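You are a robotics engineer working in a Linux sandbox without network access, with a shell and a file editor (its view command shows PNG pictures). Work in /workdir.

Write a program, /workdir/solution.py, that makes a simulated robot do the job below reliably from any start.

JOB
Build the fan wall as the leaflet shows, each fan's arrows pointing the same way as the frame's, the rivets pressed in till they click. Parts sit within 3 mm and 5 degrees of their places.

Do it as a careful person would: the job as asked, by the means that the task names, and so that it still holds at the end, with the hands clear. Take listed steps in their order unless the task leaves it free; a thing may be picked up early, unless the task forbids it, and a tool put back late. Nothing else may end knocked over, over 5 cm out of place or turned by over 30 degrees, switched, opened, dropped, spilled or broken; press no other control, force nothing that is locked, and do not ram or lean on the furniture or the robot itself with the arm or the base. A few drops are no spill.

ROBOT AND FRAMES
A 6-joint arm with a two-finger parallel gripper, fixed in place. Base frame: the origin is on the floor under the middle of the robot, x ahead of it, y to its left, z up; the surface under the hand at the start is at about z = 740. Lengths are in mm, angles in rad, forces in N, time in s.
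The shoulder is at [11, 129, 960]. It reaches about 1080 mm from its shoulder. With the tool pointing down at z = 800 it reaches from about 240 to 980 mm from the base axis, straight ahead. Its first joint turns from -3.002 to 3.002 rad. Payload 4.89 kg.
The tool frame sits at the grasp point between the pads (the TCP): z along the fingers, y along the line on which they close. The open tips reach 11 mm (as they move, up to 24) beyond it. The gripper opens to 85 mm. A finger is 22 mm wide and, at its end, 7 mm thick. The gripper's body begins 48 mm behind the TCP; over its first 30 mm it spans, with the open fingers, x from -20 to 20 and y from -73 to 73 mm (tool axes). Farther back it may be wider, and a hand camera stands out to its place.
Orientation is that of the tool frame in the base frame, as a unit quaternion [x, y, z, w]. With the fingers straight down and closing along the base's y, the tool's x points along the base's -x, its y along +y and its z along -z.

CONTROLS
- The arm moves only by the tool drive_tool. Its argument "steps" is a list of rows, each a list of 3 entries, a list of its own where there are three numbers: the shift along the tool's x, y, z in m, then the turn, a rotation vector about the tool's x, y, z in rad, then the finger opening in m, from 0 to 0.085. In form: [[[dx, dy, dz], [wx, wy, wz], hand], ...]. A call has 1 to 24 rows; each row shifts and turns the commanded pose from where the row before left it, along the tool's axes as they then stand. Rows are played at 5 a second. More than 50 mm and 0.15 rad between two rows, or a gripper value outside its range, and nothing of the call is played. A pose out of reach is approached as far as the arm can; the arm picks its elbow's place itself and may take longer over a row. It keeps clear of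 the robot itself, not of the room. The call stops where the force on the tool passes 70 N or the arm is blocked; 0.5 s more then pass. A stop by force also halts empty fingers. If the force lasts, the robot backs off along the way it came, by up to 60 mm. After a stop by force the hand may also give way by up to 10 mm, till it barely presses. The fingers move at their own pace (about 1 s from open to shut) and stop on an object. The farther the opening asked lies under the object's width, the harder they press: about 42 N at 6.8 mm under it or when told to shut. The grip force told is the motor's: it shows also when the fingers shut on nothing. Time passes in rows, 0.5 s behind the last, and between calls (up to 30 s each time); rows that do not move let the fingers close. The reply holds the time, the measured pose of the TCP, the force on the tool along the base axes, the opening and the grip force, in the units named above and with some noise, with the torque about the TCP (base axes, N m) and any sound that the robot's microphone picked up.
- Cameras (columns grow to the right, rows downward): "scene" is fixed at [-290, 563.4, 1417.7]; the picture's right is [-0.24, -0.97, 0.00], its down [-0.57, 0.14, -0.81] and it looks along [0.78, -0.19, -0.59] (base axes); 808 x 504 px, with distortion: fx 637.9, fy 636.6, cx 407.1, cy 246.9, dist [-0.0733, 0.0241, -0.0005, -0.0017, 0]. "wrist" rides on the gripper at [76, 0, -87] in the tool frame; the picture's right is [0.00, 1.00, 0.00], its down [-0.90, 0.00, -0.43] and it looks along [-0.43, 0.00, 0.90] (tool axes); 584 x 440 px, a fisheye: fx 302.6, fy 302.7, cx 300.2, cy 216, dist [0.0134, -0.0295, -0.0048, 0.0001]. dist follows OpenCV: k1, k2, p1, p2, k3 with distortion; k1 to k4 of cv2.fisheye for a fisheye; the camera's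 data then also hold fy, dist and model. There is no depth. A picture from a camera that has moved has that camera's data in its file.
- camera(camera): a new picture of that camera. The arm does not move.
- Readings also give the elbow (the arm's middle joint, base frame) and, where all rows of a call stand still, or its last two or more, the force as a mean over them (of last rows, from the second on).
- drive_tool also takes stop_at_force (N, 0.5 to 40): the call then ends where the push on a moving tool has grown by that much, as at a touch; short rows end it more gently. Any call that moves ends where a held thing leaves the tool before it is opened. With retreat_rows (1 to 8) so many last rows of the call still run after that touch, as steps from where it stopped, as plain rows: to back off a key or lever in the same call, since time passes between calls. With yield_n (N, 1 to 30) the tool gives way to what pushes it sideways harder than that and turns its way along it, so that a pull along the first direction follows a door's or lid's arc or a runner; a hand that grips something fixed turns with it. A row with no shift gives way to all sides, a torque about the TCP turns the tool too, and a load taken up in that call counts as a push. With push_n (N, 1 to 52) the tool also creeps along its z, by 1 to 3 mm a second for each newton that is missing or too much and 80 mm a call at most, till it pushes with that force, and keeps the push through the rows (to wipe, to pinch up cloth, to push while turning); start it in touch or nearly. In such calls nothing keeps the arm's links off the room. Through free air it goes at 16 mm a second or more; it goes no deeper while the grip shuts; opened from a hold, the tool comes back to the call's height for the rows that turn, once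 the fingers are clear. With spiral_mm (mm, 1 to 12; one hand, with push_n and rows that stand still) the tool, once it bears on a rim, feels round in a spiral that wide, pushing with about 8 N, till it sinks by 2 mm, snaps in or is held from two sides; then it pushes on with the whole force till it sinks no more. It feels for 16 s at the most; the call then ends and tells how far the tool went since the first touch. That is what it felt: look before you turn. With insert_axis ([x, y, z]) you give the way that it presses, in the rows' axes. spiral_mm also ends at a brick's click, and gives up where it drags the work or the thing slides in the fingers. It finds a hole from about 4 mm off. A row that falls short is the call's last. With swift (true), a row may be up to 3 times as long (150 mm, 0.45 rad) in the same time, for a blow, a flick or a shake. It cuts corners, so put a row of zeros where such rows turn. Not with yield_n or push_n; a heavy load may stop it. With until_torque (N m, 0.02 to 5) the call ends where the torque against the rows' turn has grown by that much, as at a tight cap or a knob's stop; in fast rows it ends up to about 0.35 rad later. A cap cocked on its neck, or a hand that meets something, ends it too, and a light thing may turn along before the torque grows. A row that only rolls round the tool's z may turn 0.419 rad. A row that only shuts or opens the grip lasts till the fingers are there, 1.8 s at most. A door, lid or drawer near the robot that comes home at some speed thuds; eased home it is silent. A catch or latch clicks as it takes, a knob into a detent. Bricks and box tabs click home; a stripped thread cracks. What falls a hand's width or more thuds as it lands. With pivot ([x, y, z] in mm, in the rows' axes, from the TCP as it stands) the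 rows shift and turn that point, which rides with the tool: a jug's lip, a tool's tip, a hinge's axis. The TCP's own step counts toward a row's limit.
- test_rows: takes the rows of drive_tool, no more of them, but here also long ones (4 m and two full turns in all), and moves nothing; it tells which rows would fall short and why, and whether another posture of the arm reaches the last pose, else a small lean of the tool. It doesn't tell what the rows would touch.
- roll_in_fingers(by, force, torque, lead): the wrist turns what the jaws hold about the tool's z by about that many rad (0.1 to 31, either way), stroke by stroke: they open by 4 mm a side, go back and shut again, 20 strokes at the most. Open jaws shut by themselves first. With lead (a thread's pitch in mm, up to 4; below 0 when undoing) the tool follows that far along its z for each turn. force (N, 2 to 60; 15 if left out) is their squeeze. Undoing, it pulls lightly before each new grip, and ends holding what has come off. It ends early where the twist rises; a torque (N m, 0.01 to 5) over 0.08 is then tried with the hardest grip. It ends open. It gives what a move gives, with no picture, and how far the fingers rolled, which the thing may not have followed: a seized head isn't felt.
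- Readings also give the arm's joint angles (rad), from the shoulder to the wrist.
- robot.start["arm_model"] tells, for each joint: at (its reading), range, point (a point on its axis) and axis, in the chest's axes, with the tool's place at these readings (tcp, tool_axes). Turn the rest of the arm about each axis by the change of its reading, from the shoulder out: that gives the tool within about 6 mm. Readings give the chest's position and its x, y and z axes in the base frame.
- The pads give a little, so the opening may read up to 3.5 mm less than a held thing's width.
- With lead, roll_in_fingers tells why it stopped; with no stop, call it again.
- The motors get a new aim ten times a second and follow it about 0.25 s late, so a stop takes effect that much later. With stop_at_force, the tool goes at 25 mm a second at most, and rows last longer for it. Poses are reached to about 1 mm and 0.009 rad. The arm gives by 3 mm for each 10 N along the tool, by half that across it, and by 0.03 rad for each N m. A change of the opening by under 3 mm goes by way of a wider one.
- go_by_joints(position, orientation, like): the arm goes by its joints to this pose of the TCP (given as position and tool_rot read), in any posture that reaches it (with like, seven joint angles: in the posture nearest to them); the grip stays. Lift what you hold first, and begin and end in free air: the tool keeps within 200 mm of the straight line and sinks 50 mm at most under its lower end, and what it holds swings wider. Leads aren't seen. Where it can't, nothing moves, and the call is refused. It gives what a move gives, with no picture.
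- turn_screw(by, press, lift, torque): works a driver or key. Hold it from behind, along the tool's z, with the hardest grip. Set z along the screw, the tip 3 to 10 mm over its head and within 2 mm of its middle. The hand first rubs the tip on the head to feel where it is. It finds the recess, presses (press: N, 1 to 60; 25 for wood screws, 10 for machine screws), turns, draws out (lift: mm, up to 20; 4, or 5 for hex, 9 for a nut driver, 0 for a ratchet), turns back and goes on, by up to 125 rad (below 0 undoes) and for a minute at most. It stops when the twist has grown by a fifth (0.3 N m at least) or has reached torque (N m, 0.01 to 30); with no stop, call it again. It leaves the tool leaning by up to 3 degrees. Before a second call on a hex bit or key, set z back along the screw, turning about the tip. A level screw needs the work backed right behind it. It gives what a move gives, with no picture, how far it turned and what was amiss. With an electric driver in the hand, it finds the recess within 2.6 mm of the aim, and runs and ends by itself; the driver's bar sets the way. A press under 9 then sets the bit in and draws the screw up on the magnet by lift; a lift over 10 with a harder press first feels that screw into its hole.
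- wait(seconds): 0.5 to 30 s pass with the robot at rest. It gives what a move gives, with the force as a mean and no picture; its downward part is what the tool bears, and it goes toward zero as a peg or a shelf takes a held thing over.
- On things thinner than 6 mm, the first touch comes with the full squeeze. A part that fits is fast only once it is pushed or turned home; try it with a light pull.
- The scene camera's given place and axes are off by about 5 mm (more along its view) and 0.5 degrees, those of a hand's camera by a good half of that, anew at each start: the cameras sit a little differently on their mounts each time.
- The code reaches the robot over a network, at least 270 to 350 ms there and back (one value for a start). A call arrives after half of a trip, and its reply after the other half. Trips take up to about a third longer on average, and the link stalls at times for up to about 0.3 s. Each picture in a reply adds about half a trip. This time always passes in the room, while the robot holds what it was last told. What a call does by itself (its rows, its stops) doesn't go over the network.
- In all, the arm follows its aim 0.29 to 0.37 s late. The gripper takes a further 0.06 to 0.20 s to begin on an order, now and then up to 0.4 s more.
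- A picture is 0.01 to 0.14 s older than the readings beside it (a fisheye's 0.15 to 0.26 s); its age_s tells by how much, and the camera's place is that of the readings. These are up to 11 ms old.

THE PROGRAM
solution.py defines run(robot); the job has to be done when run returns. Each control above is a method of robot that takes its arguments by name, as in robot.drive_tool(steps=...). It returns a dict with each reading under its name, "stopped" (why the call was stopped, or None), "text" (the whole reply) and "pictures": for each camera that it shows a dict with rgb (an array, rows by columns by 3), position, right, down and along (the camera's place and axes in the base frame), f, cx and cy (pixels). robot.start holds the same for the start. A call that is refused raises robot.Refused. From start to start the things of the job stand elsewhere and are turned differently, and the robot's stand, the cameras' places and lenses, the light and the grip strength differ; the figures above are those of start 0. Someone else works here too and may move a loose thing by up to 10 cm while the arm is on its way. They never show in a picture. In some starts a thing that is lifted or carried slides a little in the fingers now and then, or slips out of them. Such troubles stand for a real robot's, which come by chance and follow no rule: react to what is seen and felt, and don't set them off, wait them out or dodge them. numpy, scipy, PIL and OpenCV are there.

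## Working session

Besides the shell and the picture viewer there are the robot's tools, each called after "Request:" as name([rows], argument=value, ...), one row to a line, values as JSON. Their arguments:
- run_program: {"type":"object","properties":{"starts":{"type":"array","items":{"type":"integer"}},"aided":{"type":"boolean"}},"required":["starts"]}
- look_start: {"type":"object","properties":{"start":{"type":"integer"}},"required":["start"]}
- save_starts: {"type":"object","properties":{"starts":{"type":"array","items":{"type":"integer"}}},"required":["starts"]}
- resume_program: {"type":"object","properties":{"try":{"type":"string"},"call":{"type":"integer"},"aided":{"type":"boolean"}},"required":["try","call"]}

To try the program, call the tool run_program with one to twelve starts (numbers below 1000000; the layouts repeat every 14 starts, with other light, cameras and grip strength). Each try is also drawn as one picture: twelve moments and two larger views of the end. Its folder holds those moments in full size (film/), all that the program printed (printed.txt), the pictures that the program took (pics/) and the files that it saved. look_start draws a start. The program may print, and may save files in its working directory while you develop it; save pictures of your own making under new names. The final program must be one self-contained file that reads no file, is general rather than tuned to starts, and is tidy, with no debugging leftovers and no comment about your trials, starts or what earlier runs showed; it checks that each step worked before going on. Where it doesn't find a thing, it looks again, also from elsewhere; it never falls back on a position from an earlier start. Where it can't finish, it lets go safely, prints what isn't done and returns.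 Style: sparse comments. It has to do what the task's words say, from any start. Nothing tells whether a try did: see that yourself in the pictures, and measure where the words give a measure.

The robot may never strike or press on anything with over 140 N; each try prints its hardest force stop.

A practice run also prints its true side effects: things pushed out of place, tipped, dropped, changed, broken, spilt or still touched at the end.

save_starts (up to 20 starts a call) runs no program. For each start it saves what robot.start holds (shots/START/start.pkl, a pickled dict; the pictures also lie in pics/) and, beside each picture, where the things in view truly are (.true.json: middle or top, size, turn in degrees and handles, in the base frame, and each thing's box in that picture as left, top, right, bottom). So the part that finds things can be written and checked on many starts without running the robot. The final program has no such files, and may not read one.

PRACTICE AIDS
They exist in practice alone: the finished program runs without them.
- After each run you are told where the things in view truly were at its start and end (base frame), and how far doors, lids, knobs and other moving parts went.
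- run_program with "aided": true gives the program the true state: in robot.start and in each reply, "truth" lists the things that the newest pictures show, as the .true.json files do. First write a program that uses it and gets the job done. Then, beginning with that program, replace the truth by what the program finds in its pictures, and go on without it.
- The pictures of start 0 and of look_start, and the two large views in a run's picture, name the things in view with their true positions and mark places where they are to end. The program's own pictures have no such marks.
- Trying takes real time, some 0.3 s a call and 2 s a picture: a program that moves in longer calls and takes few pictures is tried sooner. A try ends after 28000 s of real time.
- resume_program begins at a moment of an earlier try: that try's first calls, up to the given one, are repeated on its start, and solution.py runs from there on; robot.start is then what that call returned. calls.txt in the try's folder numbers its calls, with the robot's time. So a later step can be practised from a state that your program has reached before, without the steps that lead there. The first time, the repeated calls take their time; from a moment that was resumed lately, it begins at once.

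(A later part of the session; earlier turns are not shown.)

View /workdir/v/sc0.png

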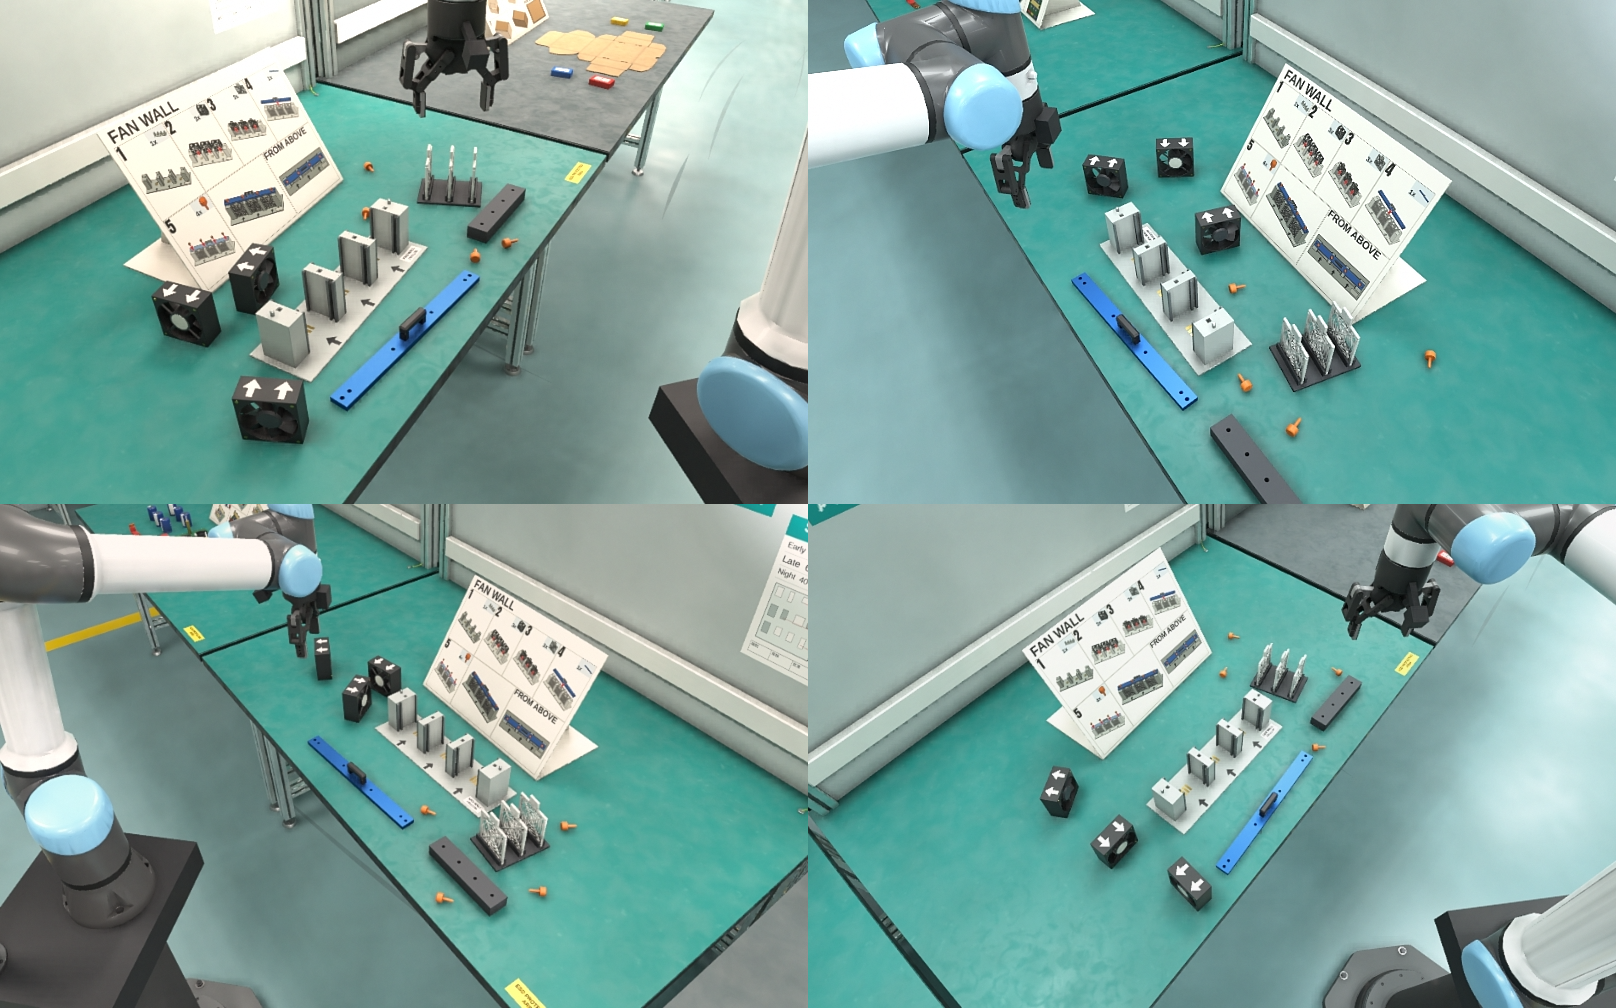

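View /workdir/v/leaf0.png

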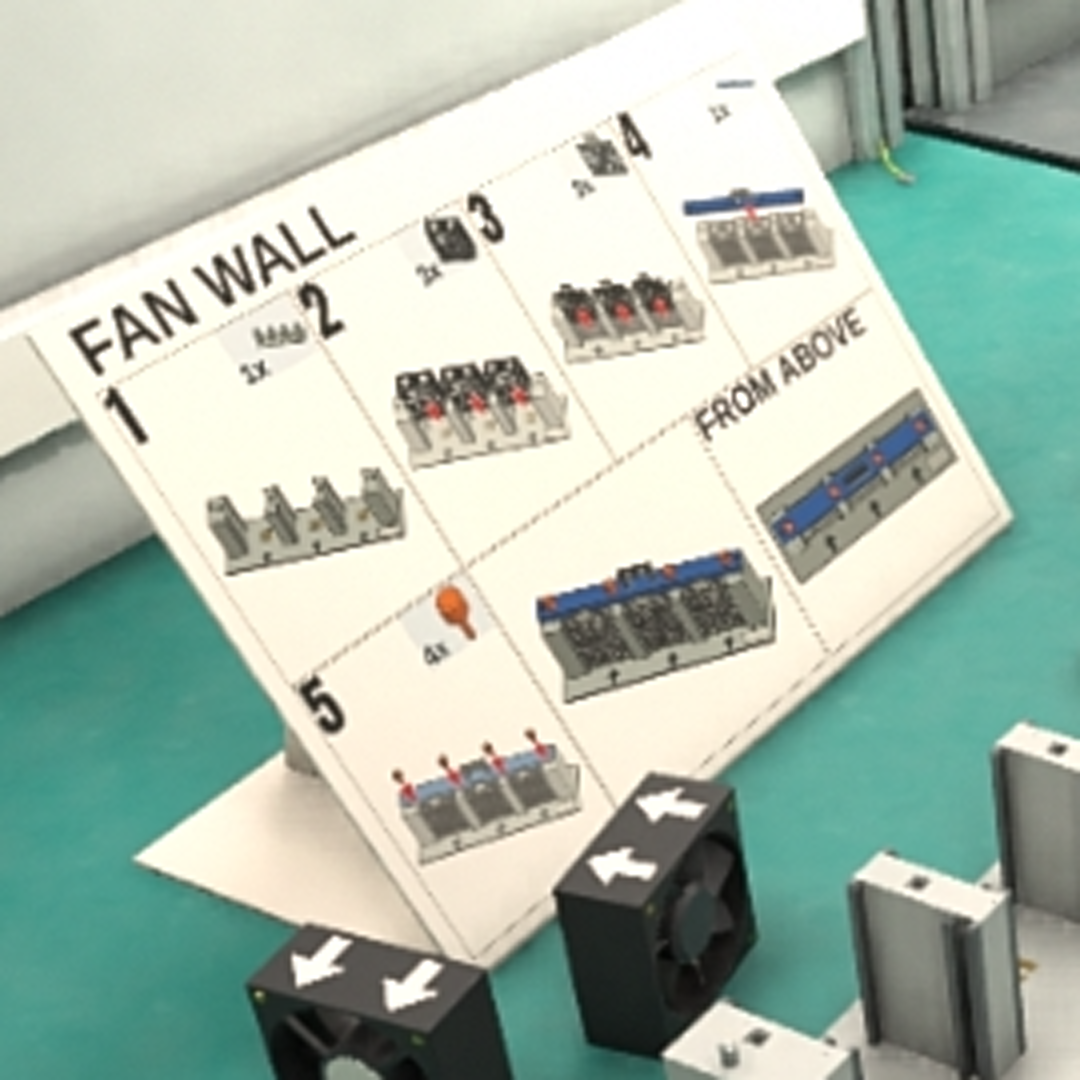

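View /workdir/v/sc4.png

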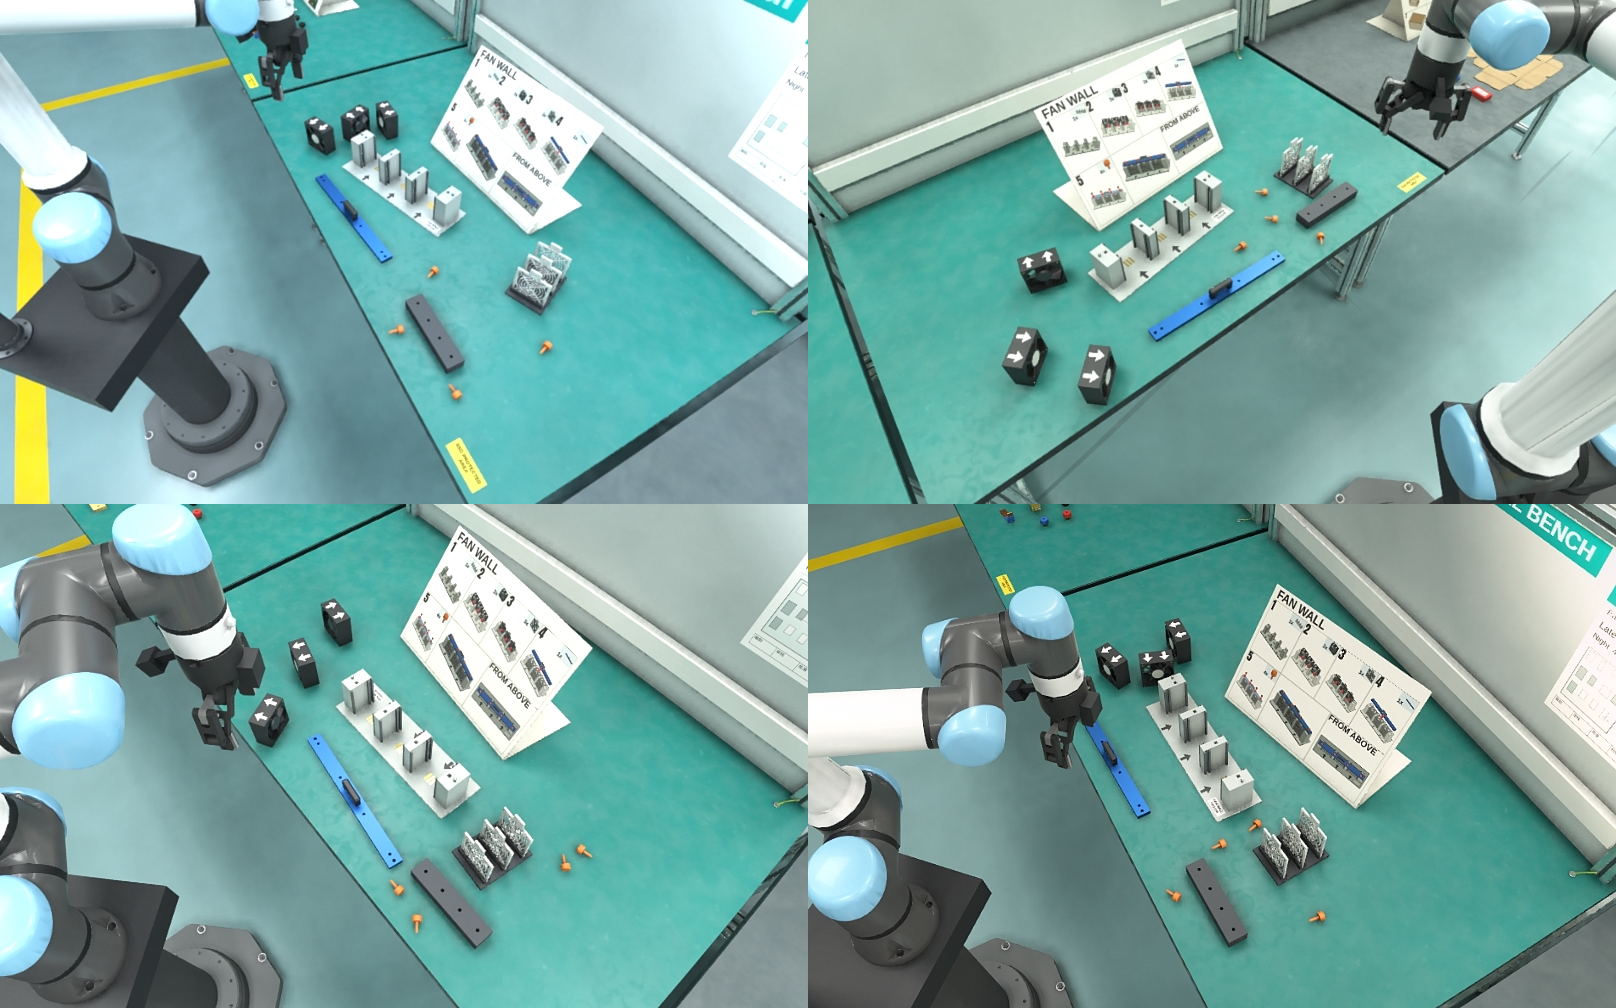

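View /workdir/v/sc8.png

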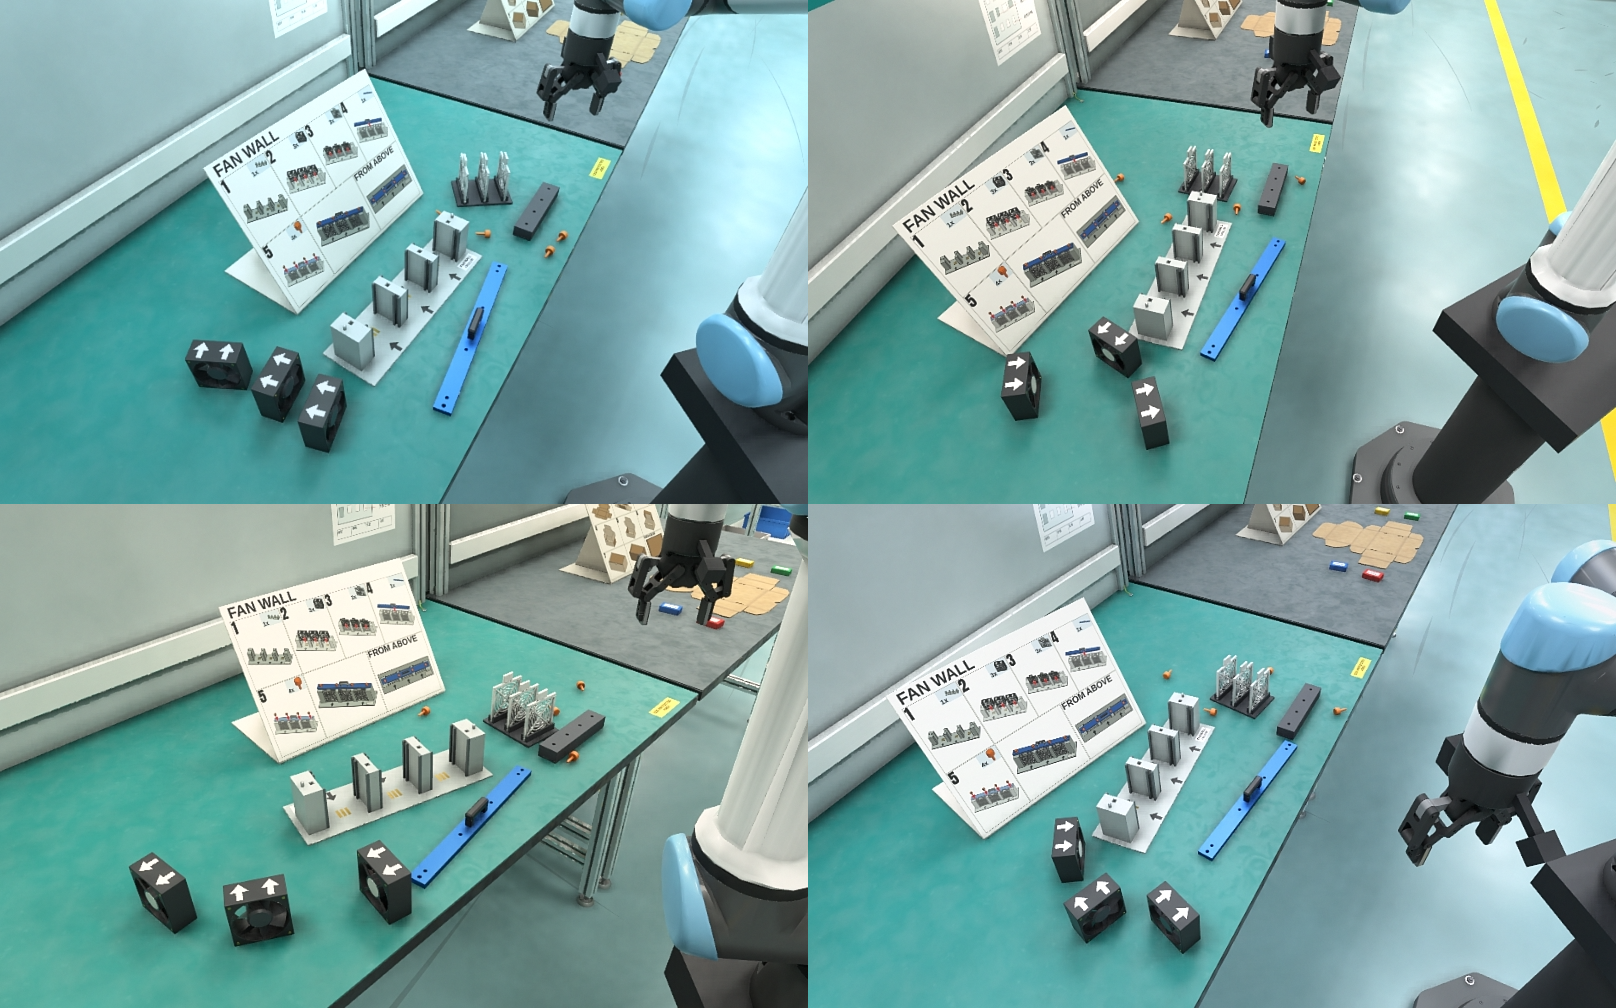

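Request:
look_start(start=1)

```text
time_s: 0.0
position: [286.6, 562.9, 1027.2]
tool_rot: [-0.001, 1.0, 0.0, 0.0]
ft_force: [0.8, 0.0, 0.8]
torque: [-0.02, 0.01, -0.03]
width: 85.0
grip_force: 0.1
joint angles: [0.965, 0.269, 0.0, 1.562, 1.831, 1.571, 0.965]
elbow: [119.0, 95.1, 1369.2]
chest position: [0.1, 0.1, 960.1]
chest axes: [[1.0, 0.0004, 0.0], [-0.0004, 1.0, 0.0], [0.0, 0.0, 1.0]]
pictures: runs/002_start1/pics/000_scene.png, runs/002_start1/pics/000_wrist.png
```

```bash
cd /workdir; mkdir -p dev; cat > dev/base.py <<'EOF'
import numpy as np, cv2
from scipy.spatial.transform import Rotation as Rot

def unit(v):
    v = np.asarray(v, float); return v / np.linalg.norm(v)

def down(yaw, lean=0.0):
    """tool pointing down; yaw = direction in which the camera looks (tool -x); lean about tool y"""
    c, s = np.cos(yaw), np.sin(yaw)
    R = np.array([[-c, -s, 0], [-s, c, 0], [0, 0, -1.0]])
    return R @ Rot.from_rotvec([0, lean, 0]).as_matrix()

class Arm:
    def __init__(self, robot):
        self.r = robot; self.take(robot.start); self.hand = 0.085
    def take(self, rep):
        self.rep = rep
        self.p = np.array(rep['position'], float)
        self.R = Rot.from_quat(rep['tool_rot']).as_matrix()
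        return rep
    def rows(self, p0, R0, p, R, hand, step=45., turn=0.14):
        rv = Rot.from_matrix(R0.T @ R).as_rotvec()
        n = max(1, int(np.ceil(max(np.linalg.norm(p - p0) / step, np.linalg.norm(rv) / turn))))
        out = []
        for i in range(n):
            Ri = R0 @ Rot.from_rotvec(rv * i / n).as_matrix()
            out.append([list(Ri.T @ (p - p0) / n / 1000), list(rv / n), hand])
        return out
    def go(self, p, R=None, hand=None, step=45., **kw):
        if hand is not None: self.hand = hand
        R = self.R if R is None else R
        rows = self.rows(self.p, self.R, np.array(p, float), R, self.hand, step)
        for i in range(0, len(rows), 24):
            rep = self.take(self.r.drive_tool(steps=rows[i:i+24], **kw))
            if rep['stopped']: print('STOP', rep['stopped']); break
        print('go', np.round(p,1), '->', self.p, 'rot err', np.round(Rot.from_matrix(R.T @ self.R).as_rotvec(), 4), 'F', rep['ft_force'], 't', rep['time_s'], list(rep.get('pictures', {})))
        return rep
    def snap(self, cam='wrist'):
        return self.take(self.r.camera(camera=cam))['pictures'][cam]
    def view(self, target, yaw, dist, pitch):
        """camera looks at target from dist, pitch = angle of the view from the vertical"""
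        R = down(yaw, -(pitch - 0.444))
        along = R @ np.array([-0.43, 0, 0.903])
        p = np.array(target) - dist * along - R @ np.array([76., 0, -87])
        return p, R
EOF
cat dev/base.py > solution.py; cat >> solution.py <<'EOF'

def run(robot):
    a = Arm(robot)
    T = robot.start['truth']
    print(T)
    def th(n): return [t for t in (T['things'] if isinstance(T, dict) else T) if t['name'] == n]
    D = np.radians
    def shot(target, yaw, dist, pitch, name):
        p, R = a.view(target, yaw, dist, pitch)
        a.go([a.p[0], a.p[1], max(a.p[2], 930)])
        a.go([p[0], p[1], max(p[2], 930)], R)
        rep = a.go(p, R)
        a.r.wait(seconds=0.5)
        im = a.snap()
        print(name, rep['text'])
    shot([498, 481, 830], D(48), 260, D(10), 'frame')
    shot([498, 481, 830], D(48), 160, D(25), 'frame')
    ex = np.array([np.cos(D(-42)), np.sin(D(-42)), 0]); c = np.array([498, 481, 830.])
    shot(c + ex * 100, D(48), 140, D(15), 'frame')
    shot(c - ex * 100, D(48), 140, D(15), 'frame')
    shot(c + ex * 50, D(138), 150, D(35), 'frame')
    shot(c - ex * 50, D(-42), 150, D(35), 'frame')
    shot([766, 228, 820], D(69), 170, D(40), 'guard')
    shot([766, 228, 820], D(-21), 170, D(25), 'guard')
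    shot([661, 166, 760], D(45), 170, D(25), 'holder')
    shot([549, 247, 748], D(-19), 130, D(25), 'rivet')
    shot([389, 399, 750], D(40), 170, D(35), 'rail')
    shot([258, 613, 800], D(-19), 170, D(45), 'fan')
    shot([650, 650, 860], D(45), 260, D(55), 'leaflet')
EOF
```

```text
(no output)
```

Request:
run_program(starts=[0], aided=true)

```text
start 0: the program crashed; ended at 7 s after 5 calls; force stops 0; side effects: none; picture: runs/003_start0/film.png
truly, at the start (base frame, mm): fan frame middle [498.0, 481.0, 787.0], turned -42.0 degrees; bay fan middle [258.0, 613.0, 780.0], turned -109.0 degrees; finger guard middle [750.0, 186.0, 794.0], turned -21.0 degrees; bay fan middle [470.0, 725.0, 780.0], turned 57.0 degrees; finger guard middle [766.0, 228.0, 794.0], turned -21.0 degrees; bay fan middle [531.0, 622.0, 780.0], turned -30.0 degrees; finger guard middle [782.0, 270.0, 794.0], turned -21.0 degrees; top rail middle [389.0, 399.0, 758.0], turned -50.0 degrees; push rivet middle [549.0, 247.0, 748.0], turned -109.0 degrees; push rivet middle [569.0, 174.0, 748.0], turned -168.0 degrees; push rivet middle [717.0, 411.0, 748.0], turned 71.0 degrees; push rivet middle [893.0, 369.0, 748.0], turned 105.0 degrees; rivet holder middle [661.0, 166.0, 753.0], turned -45.0 degrees; guard rack middle [766.0, 228.0, 749.0], turned -21.0 degrees
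truly, at the end (base frame, mm): fan frame middle [498.0, 481.0, 787.0], turned -42.0 degrees; bay fan middle [258.0, 613.0, 780.0], turned -109.0 degrees; finger guard middle [750.0, 186.0, 794.0], turned -21.0 degrees; bay fan middle [470.0, 725.0, 780.0], turned 57.0 degrees; finger guard middle [766.0, 228.0, 794.0], turned -21.0 degrees; bay fan middle [531.0, 622.0, 780.0], turned -30.0 degrees; finger guard middle [782.0, 270.0, 794.0], turned -21.0 degrees; top rail middle [389.0, 399.0, 758.0], turned -50.0 degrees; push rivet middle [549.0, 247.0, 748.0], turned -109.0 degrees; push rivet middle [569.0, 174.0, 748.0], turned -168.0 degrees; push rivet middle [717.0, 411.0, 748.0], turned 71.0 degrees; push rivet middle [893.0, 369.0, 748.0], turned 105.0 degrees; leaflet middle [769.0, 640.0, 873.0], turned -41.0 degrees; rivet holder middle [661.0, 166.0, 753.0], turned -45.0 degrees; guard rack middle [766.0, 228.0, 749.0], turned -21.0 degrees
0, 'foot_top_z': [740.0, 820.0]}, {'name': 'finger guard', 'centre': [766.0, 228.0, 794.0], 'size': [80.0, 5.0, 97.0], 'yaw': -21.0, 'tilt': 0, 'foot_top_z': [746.0, 843.0]}, {'name': 'bay fan', 'centre': [531.0, 622.0, 780.0], 'size': [80.0, 38.0, 80.0], 'yaw': -30.0, 'tilt': 0, 'foot_top_z': [740.0, 820.0]}, {'name': 'finger guard', 'centre': [782.0, 270.0, 794.0], 'size': [80.0, 5.0, 97.0], 'yaw': -21.0, 'tilt': 0, 'foot_top_z': [746.0, 843.0]}, {'name': 'top rail', 'centre': [389.0, 399.0, 758.0], 'size': [340.0, 30.0, 36.0], 'yaw': -50.0, 'tilt': 0, 'foot_top_z': [740.0, 776.0]}, {'name': 'push rivet', 'centre': [549.0, 247.0, 748.0], 'size': [17.0, 17.0, 31.0], 'yaw': -109.0, 'tilt': 90, 'foot_top_z': [740.0, 757.0]}, {'name': 'push rivet', 'centre': [569.0, 174.0, 748.0], 'size': [17.0, 17.0, 31.0], 'yaw': -168.0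, 'tilt': 90, 'foot_top_z': [740.0, 757.0]}, {'name': 'push rivet', 'centre': [717.0, 411.0, 748.0], 'size': [17.0, 17.0, 31.0], 'yaw': 71.0, 'tilt': 90, 'foot_top_z': [740.0, 757.0]}, {'name': 'push rivet', 'centre': [893.0, 369.0, 748.0], 'size': [17.0, 17.0, 31.0], 'yaw': 105.0, 'tilt': 90, 'foot_top_z': [740.0, 757.0]}, {'name': 'rivet holder', 'centre': [661.0, 166.0, 753.0], 'size': [176.0, 40.0, 26.0], 'yaw': -45.0, 'tilt': 0, 'foot_top_z': [740.0, 766.0]}, {'name': 'guard rack', 'centre': [766.0, 228.0, 749.0], 'size': [92.0, 126.0, 19.0], 'yaw': -21.0, 'tilt': 0, 'foot_top_z': [740.0, 759.0]}]
go [ 502.6  313.1 1054.1] -> [ 502.6  313.1 1054.1] rot err [0. 0. 0.] F [0.3, 0.7, 0.4] t 1.0 []
go [501.2 484.6 982. ] -> [499.6 485.  981.8] rot err [0.0012 0.0036 0.0019] F [0.4, 0.6, -0.7] t 3.5 []
go [501.2 484.6 982. ] -> [501.6 484.1 982.1] rot err [0.0019 0.0016 0.0028] F [-0.5, 0.4, 0.8] t 4.6 []
Traceback (most recent call last):
  File "solution.py", line 61, in run
    shot([498, 481, 830], D(48), 260, D(10), 'frame')
    ~~~~^^^^^^^^^^^^^^^^^^^^^^^^^^^^^^^^^^^^^^^^^^^^^
  File "solution.py", line 59, in shot
    im = a.snap()
  File "solution.py", line 39, in snap
    return self.take(self.r.camera(camera=cam))['pictures'][cam]
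           ~~~~~~~~~^^^^^^^^^^^^^^^^^^^^^^^^^^^
  File "solution.py", line 18, in take
    self.p = np.array(rep['position'], float)
                      ~~~^^^^^^^^^^^^
KeyError: 'position'
```

```bash
cd /workdir; sed -i "s/return self.take(self.r.camera(camera=cam))\['pictures'\]\[cam\]/rep = self.r.camera(camera=cam); print(rep['text']); return rep['pictures'][cam]/" dev/base.py solution.py; sed -i 's/^    print(T)$//' solution.py; ls -R runs/003_start0 | head -30; cat runs/003_start0/calls.txt
```

```text
runs/003_start0:
calls.txt
film
film.png
pics
printed.txt
solution.py

runs/003_start0/film:
00_0s.png
01_0s.png
02_0s.png
03_6s.png
04_6s.png
05_6s.png
06_6s.png
07_6s.png
08_6s.png
09_7s.png
10_7s.png
11_7s.png

runs/003_start0/pics:
000_scene.json
000_scene.png
000_wrist.json
000_wrist.png
006_wrist.json
006_wrist.png
1 1.0 s drive_tool
2 3.5 s drive_tool
3 4.6 s drive_tool
4 6.0 s wait
5 6.3 s camera
```

Request:
run_program(starts=[0], aided=true)

```text
start 0: the program ran to its end; ended at 94 s after 65 calls; force stops 0; side effects: none; picture: runs/004_start0/film.png
truly, at the start (base frame, mm): fan frame middle [498.0, 481.0, 787.0], turned -42.0 degrees; bay fan middle [258.0, 613.0, 780.0], turned -109.0 degrees; finger guard middle [750.0, 186.0, 794.0], turned -21.0 degrees; bay fan middle [470.0, 725.0, 780.0], turned 57.0 degrees; finger guard middle [766.0, 228.0, 794.0], turned -21.0 degrees; bay fan middle [531.0, 622.0, 780.0], turned -30.0 degrees; finger guard middle [782.0, 270.0, 794.0], turned -21.0 degrees; top rail middle [389.0, 399.0, 758.0], turned -50.0 degrees; push rivet middle [549.0, 247.0, 748.0], turned -109.0 degrees; push rivet middle [569.0, 174.0, 748.0], turned -168.0 degrees; push rivet middle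 [717.0, 411.0, 748.0], turned 71.0 degrees; push rivet middle [893.0, 369.0, 748.0], turned 105.0 degrees; rivet holder middle [661.0, 166.0, 753.0], turned -45.0 degrees; guard rack middle [766.0, 228.0, 749.0], turned -21.0 degrees
truly, at the end (base frame, mm): fan frame middle [498.0, 481.0, 787.0], turned -42.0 degrees; bay fan middle [258.0, 613.0, 780.0], turned -109.0 degrees; finger guard middle [750.0, 186.0, 794.0], turned -21.0 degrees; bay fan middle [470.0, 725.0, 780.0], turned 57.0 degrees; finger guard middle [766.0, 228.0, 794.0], turned -21.0 degrees; bay fan middle [531.0, 622.0, 780.0], turned -30.0 degrees; finger guard middle [782.0, 270.0, 794.0], turned -21.0 degrees; top rail middle [389.0, 399.0, 758.0], turned -50.0 degrees; push rivet middle [549.0, 247.0, 748.0], turned -109.0 degrees; push rivet middle [569.0, 174.0, 748.0], turned -168.0 degrees; push rivet middle [717.0, 411.0, 748.0], turned 71.0 degrees; push rivet middle [893.0, 369.0, 748.0], turned 105.0 degrees; leaflet middle [769.0, 640.0, 873.0], turned -41.0 degrees
1, 0.0, 1.97, 2.468, 1.564, 0.525]
elbow: [262.5, 44.8, 1328.0]
joints allow a turn about the tool's z of: [2.443, -3.491]
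chest position: [-0.2, 0.0, 960.0]
chest axes: [[1.0, 0.0, 0.0], [0.0, 1.0, 0.0], [0.0, 0.0, 1.0]]
go [568.4 238.6 930. ] -> [567.  240.1 931.4] rot err [-0.0003 -0.002  -0.    ] F [-0.1, 0.8, -0.3] t 73.6 []
go [382.7 393.7 930. ] -> [382.5 395.5 929.4] rot err [ 0.0049  0.0004 -0.0029] F [0.2, -0.3, 0.2] t 76.1 []
go [382.7 393.7 816.1] -> [383.5 393.9 816.2] rot err [-0.0024 -0.0024 -0.0004] F [0.3, -0.1, 0.0] t 77.7 []
taken
rail time_s: 77.7
position: [383.5, 393.9, 816.2]
tool_rot: [-0.341, 0.936, 0.03, 0.079]
ft_force: [0.3, -0.1, 0.0]
torque: [-0.02, -0.01, 0.03]
width: 85.1
grip_force: 0.0
joint angles: [0.607, 0.318, 0.0, 2.232, 2.719, 1.553, -0.089]
elbow: [161.8, 80.0, 1362.1]
joints allow a turn about the tool's z of: [3.142, -2.967]
chest position: [-0.2, 0.0, 960.0]
chest axes: [[1.0, 0.0, 0.0], [0.0, 1.0, 0.0], [0.0, 0.0, 1.0]]
go [383.5 393.9 930. ] -> [383.5 391.8 930.9] rot err [-0.0012 -0.0026  0.0001] F [-0.8, 0.4, 0.5] t 81.1 []
go [239.5 619.4 930. ] -> [237.2 623.2 927.9] rot err [0.0074 0.0022 0.0054] F [0.7, -0.5, 1.4] t 83.7 []
go [239.5 619.4 863.6] -> [242.4 620.4 862.8] rot err [ 0.0015  0.0007 -0.0036] F [-0.2, -0.4, 0.4] t 85.1 []
taken
fan time_s: 85.1
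position: [242.4, 620.4, 862.8]
tool_rot: [0.161, 0.972, -0.029, 0.167]
ft_force: [-0.2, -0.4, 0.4]
torque: [0.0, -0.01, -0.01]
width: 85.1
grip_force: 0.2
joint angles: [1.203, 0.559, 0.0, 1.642, 2.211, 1.911, 1.529]
elbow: [133.2, 211.1, 1322.2]
joints allow a turn about the tool's z of: [1.396, -4.538]
chest position: [-0.2, 0.0, 960.0]
chest axes: [[1.0, 0.0, 0.0], [0.0, 1.0, -0.0001], [0.0, 0.0001, 1.0]]
go [242.4 620.4 930. ] -> [242.9 618.4 929.7] rot err [-0.0036  0.0026  0.0006] F [0.1, 0.2, -0.6] t 88.3 []
go [576.4 576.4 970.9] -> [575.7 574.8 974.9] rot err [ 0.002  -0.002  -0.0007] F [-0.8, 0.5, 0.4] t 91.2 []
go [576.4 576.4 970.9] -> [576.  577.  969.8] rot err [ 0.0064 -0.0023 -0.0019] F [-0.7, 0.3, -0.4] t 92.3 []
taken
leaflet time_s: 92.3
position: [576.0, 577.0, 969.8]
tool_rot: [-0.37, 0.893, 0.095, 0.238]
ft_force: [-0.7, 0.3, -0.4]
torque: [-0.01, 0.01, 0.0]
width: 85.1
grip_force: 0.1
joint angles: [0.648, 0.529, 0.0, 1.566, 2.609, 1.508, -0.122]
elbow: [226.2, 134.4, 1328.3]
joints allow a turn about the tool's z of: [3.142, -2.793]
chest position: [-0.2, 0.0, 960.0]
chest axes: [[1.0, 0.0, 0.0], [0.0, 1.0, 0.0], [0.0, 0.0, 1.0]]
```

```bash
cd /workdir; ls runs/004_start0/pics; grep ^go runs/004_start0/printed.txt; cat > dev/mont.py <<'EOF'
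import sys,cv2,numpy as np
out=sys.argv[1]; cols=int(sys.argv[2]); sc=float(sys.argv[3])
ims=[]
for f in sys.argv[4:]:
    im=cv2.imread(f); im=cv2.resize(im,None,fx=sc,fy=sc,interpolation=cv2.INTER_CUBIC if sc>1 else cv2.INTER_AREA)
    cv2.putText(im,'/'.join(f.split('/')[-3::2]),(5,15),0,0.5,(0,0,255),1); ims.append(im)
h=max(i.shape[0] for i in ims); w=max(i.shape[1] for i in ims)
ims=[cv2.copyMakeBorder(i,0,h-i.shape[0],0,w-i.shape[1],0) for i in ims]
while len(ims)%cols: ims.append(ims[0]*0)
cv2.imwrite(out,np.vstack([np.hstack(ims[i:i+cols]) for i in range(0,len(ims),cols)]))
EOF
P=(runs/004_start0/pics/*wrist.png); python3 dev/mont.py v/a.png 2 1.6 ${P[@]:1:4}; python3 dev/mont.py v/b.png 2 1.6 ${P[@]:5:4};python3 dev/mont.py v/c.png 2 1.6 ${P[@]:9:4}; python3 dev/mont.py v/d.png 1 2.5 ${P[@]:13:1}
```

```text
000_scene.json
000_scene.png
000_wrist.json
000_wrist.png
006_wrist.json
006_wrist.png
012_wrist.json
012_wrist.png
018_wrist.json
018_wrist.png
024_wrist.json
024_wrist.png
030_wrist.json
030_wrist.png
036_wrist.json
036_wrist.png
042_wrist.json
042_wrist.png
048_wrist.json
048_wrist.png
054_wrist.json
054_wrist.png
060_wrist.json
060_wrist.png
067_wrist.json
067_wrist.png
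073_wrist.json
073_wrist.png
079_wrist.json
079_wrist.png
go [ 502.6  313.1 1054.1] -> [ 502.6  313.1 1054.1] rot err [0. 0. 0.] F [0.3, 0.7, 0.4] t 1.0 []
go [501.2 484.6 982. ] -> [499.6 485.  981.8] rot err [0.0012 0.0036 0.0019] F [0.4, 0.6, -0.7] t 3.5 []
go [501.2 484.6 982. ] -> [501.6 484.1 982.1] rot err [0.0019 0.0016 0.0028] F [-0.5, 0.4, 0.8] t 4.6 []
go [501.6 484.1 982.1] -> [501.6 484.1 982.1] rot err [0. 0. 0.] F [0.6, -0.4, -0.4] t 7.6 []
go [503.1 486.7 930. ] -> [503.8 487.7 929.2] rot err [-0.0061 -0.0038 -0.0054] F [0.0, 0.0, 0.2] t 9.0 []
go [503.1 486.7 887.4] -> [504.5 486.8 887.4] rot err [0.0004 0.0013 0.0035] F [0.6, -0.4, 0.1] t 10.2 []
go [504.5 486.8 930. ] -> [502.9 485.7 929.1] rot err [ 0.0008 -0.0018  0.    ] F [-0.6, 0.5, 0.5] t 13.2 []
go [587.5 430.9 930. ] -> [588.  431.  932.2] rot err [-0.0004 -0.0048  0.0029] F [0.5, -0.1, -0.2] t 14.7 []
go [587.5 430.9 865.9] -> [588.7 430.2 866.5] rot err [-0.0001  0.0062 -0.005 ] F [-0.6, -1.0, -0.7] t 16.1 []
go [588.7 430.2 930. ] -> [588.7 432.1 930.8] rot err [ 0.0007 -0.002   0.0009] F [0.4, 0.1, 0.8] t 19.4 []
go [438.9 564.8 930. ] -> [436.6 564.9 926. ] rot err [-0.0019 -0.001   0.0019] F [0.1, -0.5, -0.2] t 21.5 []
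go [438.9 564.8 865.9] -> [441.1 563.8 867.1] rot err [ 0.0041  0.0014 -0.0038] F [-0.3, -0.8, -0.1] t 22.9 []
go [441.1 563.8 930. ] -> [441.3 563.6 930.4] rot err [ 0.0016 -0.0036  0.0002] F [-0.3, 0.3, -0.1] t 26.1 []
go [532.7 449.7 930. ] -> [530.7 449.5 930.4] rot err [-0.0005 -0.0087  0.0045] F [1.2, 0.1, -0.1] t 29.4 []
go [532.7 449.7 879.7] -> [534.6 450.  880.3] rot err [ 0.0006  0.0014 -0.0026] F [0.7, 0.1, -0.1] t 30.8 []
go [534.6 450.  930. ] -> [533.3 450.2 929.2] rot err [-0.0014  0.0071  0.002 ] F [-1.6, 0.0, 0.5] t 34.0 []
go [463.3 512.3 930. ] -> [504.6 475.1 929.8] rot err [3.0390e-01 1.0000e-04 1.8556e+00] F [-0.2, 0.4, -0.3] t 37.0 []
go [463.3 512.3 879.7] -> [504.3 476.4 928.6] rot err [ 0.3071 -0.0084  1.8483] F [-1.0, 0.1, 0.4] t 38.1 []
go [504.3 476.4 930. ] -> [503.9 476.4 930.7] rot err [0. 0. 0.] F [0.1, 0.7, 0.6] t 41.1 []
go [761. 215. 930.] -> [760.4 214.8 932. ] rot err [ 0.0057 -0.0023 -0.0015] F [0.7, -0.2, 0.0] t 45.7 []
go [761.  215.  885.1] -> [760.6 214.9 884.3] rot err [-0.0026 -0.0007 -0.0005] F [-0.2, -0.2, -0.2] t 47.0 []
go [760.6 214.9 930. ] -> [761.6 215.7 928.7] rot err [0. 0. 0.] F [-1.0, 0.4, -0.7] t 50.2 []
go [769.2 226.8 930. ] -> [768.4 227.1 932.2] rot err [ 0.003  -0.0021  0.0036] F [1.1, 0.6, 0.1] t 53.6 []
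go [769.2 226.8 886.5] -> [769.6 225.7 887.2] rot err [ 0.0031 -0.0021 -0.0004] F [0.5, -0.3, 0.3] t 54.9 []
go [769.6 225.7 930. ] -> [768.3 224.9 929.6] rot err [-0.0023 -0.0016 -0.    ] F [-0.4, -0.5, 0.4] t 57.9 []
go [663.4 168.4 930. ] -> [665.1 170.3 929.9] rot err [ 0.0003 -0.0032 -0.005 ] F [0.3, 0.6, 0.2] t 60.6 []
go [663.4 168.4 826.5] -> [663.  167.9 825. ] rot err [-0.0039  0.0016  0.0077] F [-0.5, 0.1, 0.1] t 62.1 []
go [663.  167.9 930. ] -> [661.5 167.  931. ] rot err [ 0.0008 -0.0019  0.    ] F [0.2, 0.0, -0.4] t 65.5 []
go [568.2 240.4 930. ] -> [569.2 241.  930. ] rot err [ 0.0007 -0.0037 -0.0062] F [-0.4, -0.5, 0.5] t 68.0 []
go [568.2 240.4 778.2] -> [568.4 238.6 777.7] rot err [0.0007 0.0084 0.    ] F [-0.6, 0.6, 0.5] t 69.8 []
go [568.4 238.6 930. ] -> [567.  240.1 931.4] rot err [-0.0003 -0.002  -0.    ] F [-0.1, 0.8, -0.3] t 73.6 []
go [382.7 393.7 930. ] -> [382.5 395.5 929.4] rot err [ 0.0049  0.0004 -0.0029] F [0.2, -0.3, 0.2] t 76.1 []
go [382.7 393.7 816.1] -> [383.5 393.9 816.2] rot err [-0.0024 -0.0024 -0.0004] F [0.3, -0.1, 0.0] t 77.7 []
go [383.5 393.9 930. ] -> [383.5 391.8 930.9] rot err [-0.0012 -0.0026  0.0001] F [-0.8, 0.4, 0.5] t 81.1 []
go [239.5 619.4 930. ] -> [237.2 623.2 927.9] rot err [0.0074 0.0022 0.0054] F [0.7, -0.5, 1.4] t 83.7 []
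go [239.5 619.4 863.6] -> [242.4 620.4 862.8] rot err [ 0.0015  0.0007 -0.0036] F [-0.2, -0.4, 0.4] t 85.1 []
go [242.4 620.4 930. ] -> [242.9 618.4 929.7] rot err [-0.0036  0.0026  0.0006] F [0.1, 0.2, -0.6] t 88.3 []
go [576.4 576.4 970.9] -> [575.7 574.8 974.9] rot err [ 0.002  -0.002  -0.0007] F [-0.8, 0.5, 0.4] t 91.2 []
go [576.4 576.4 970.9] -> [576.  577.  969.8] rot err [ 0.0064 -0.0023 -0.0019] F [-0.7, 0.3, -0.4] t 92.3 []
```

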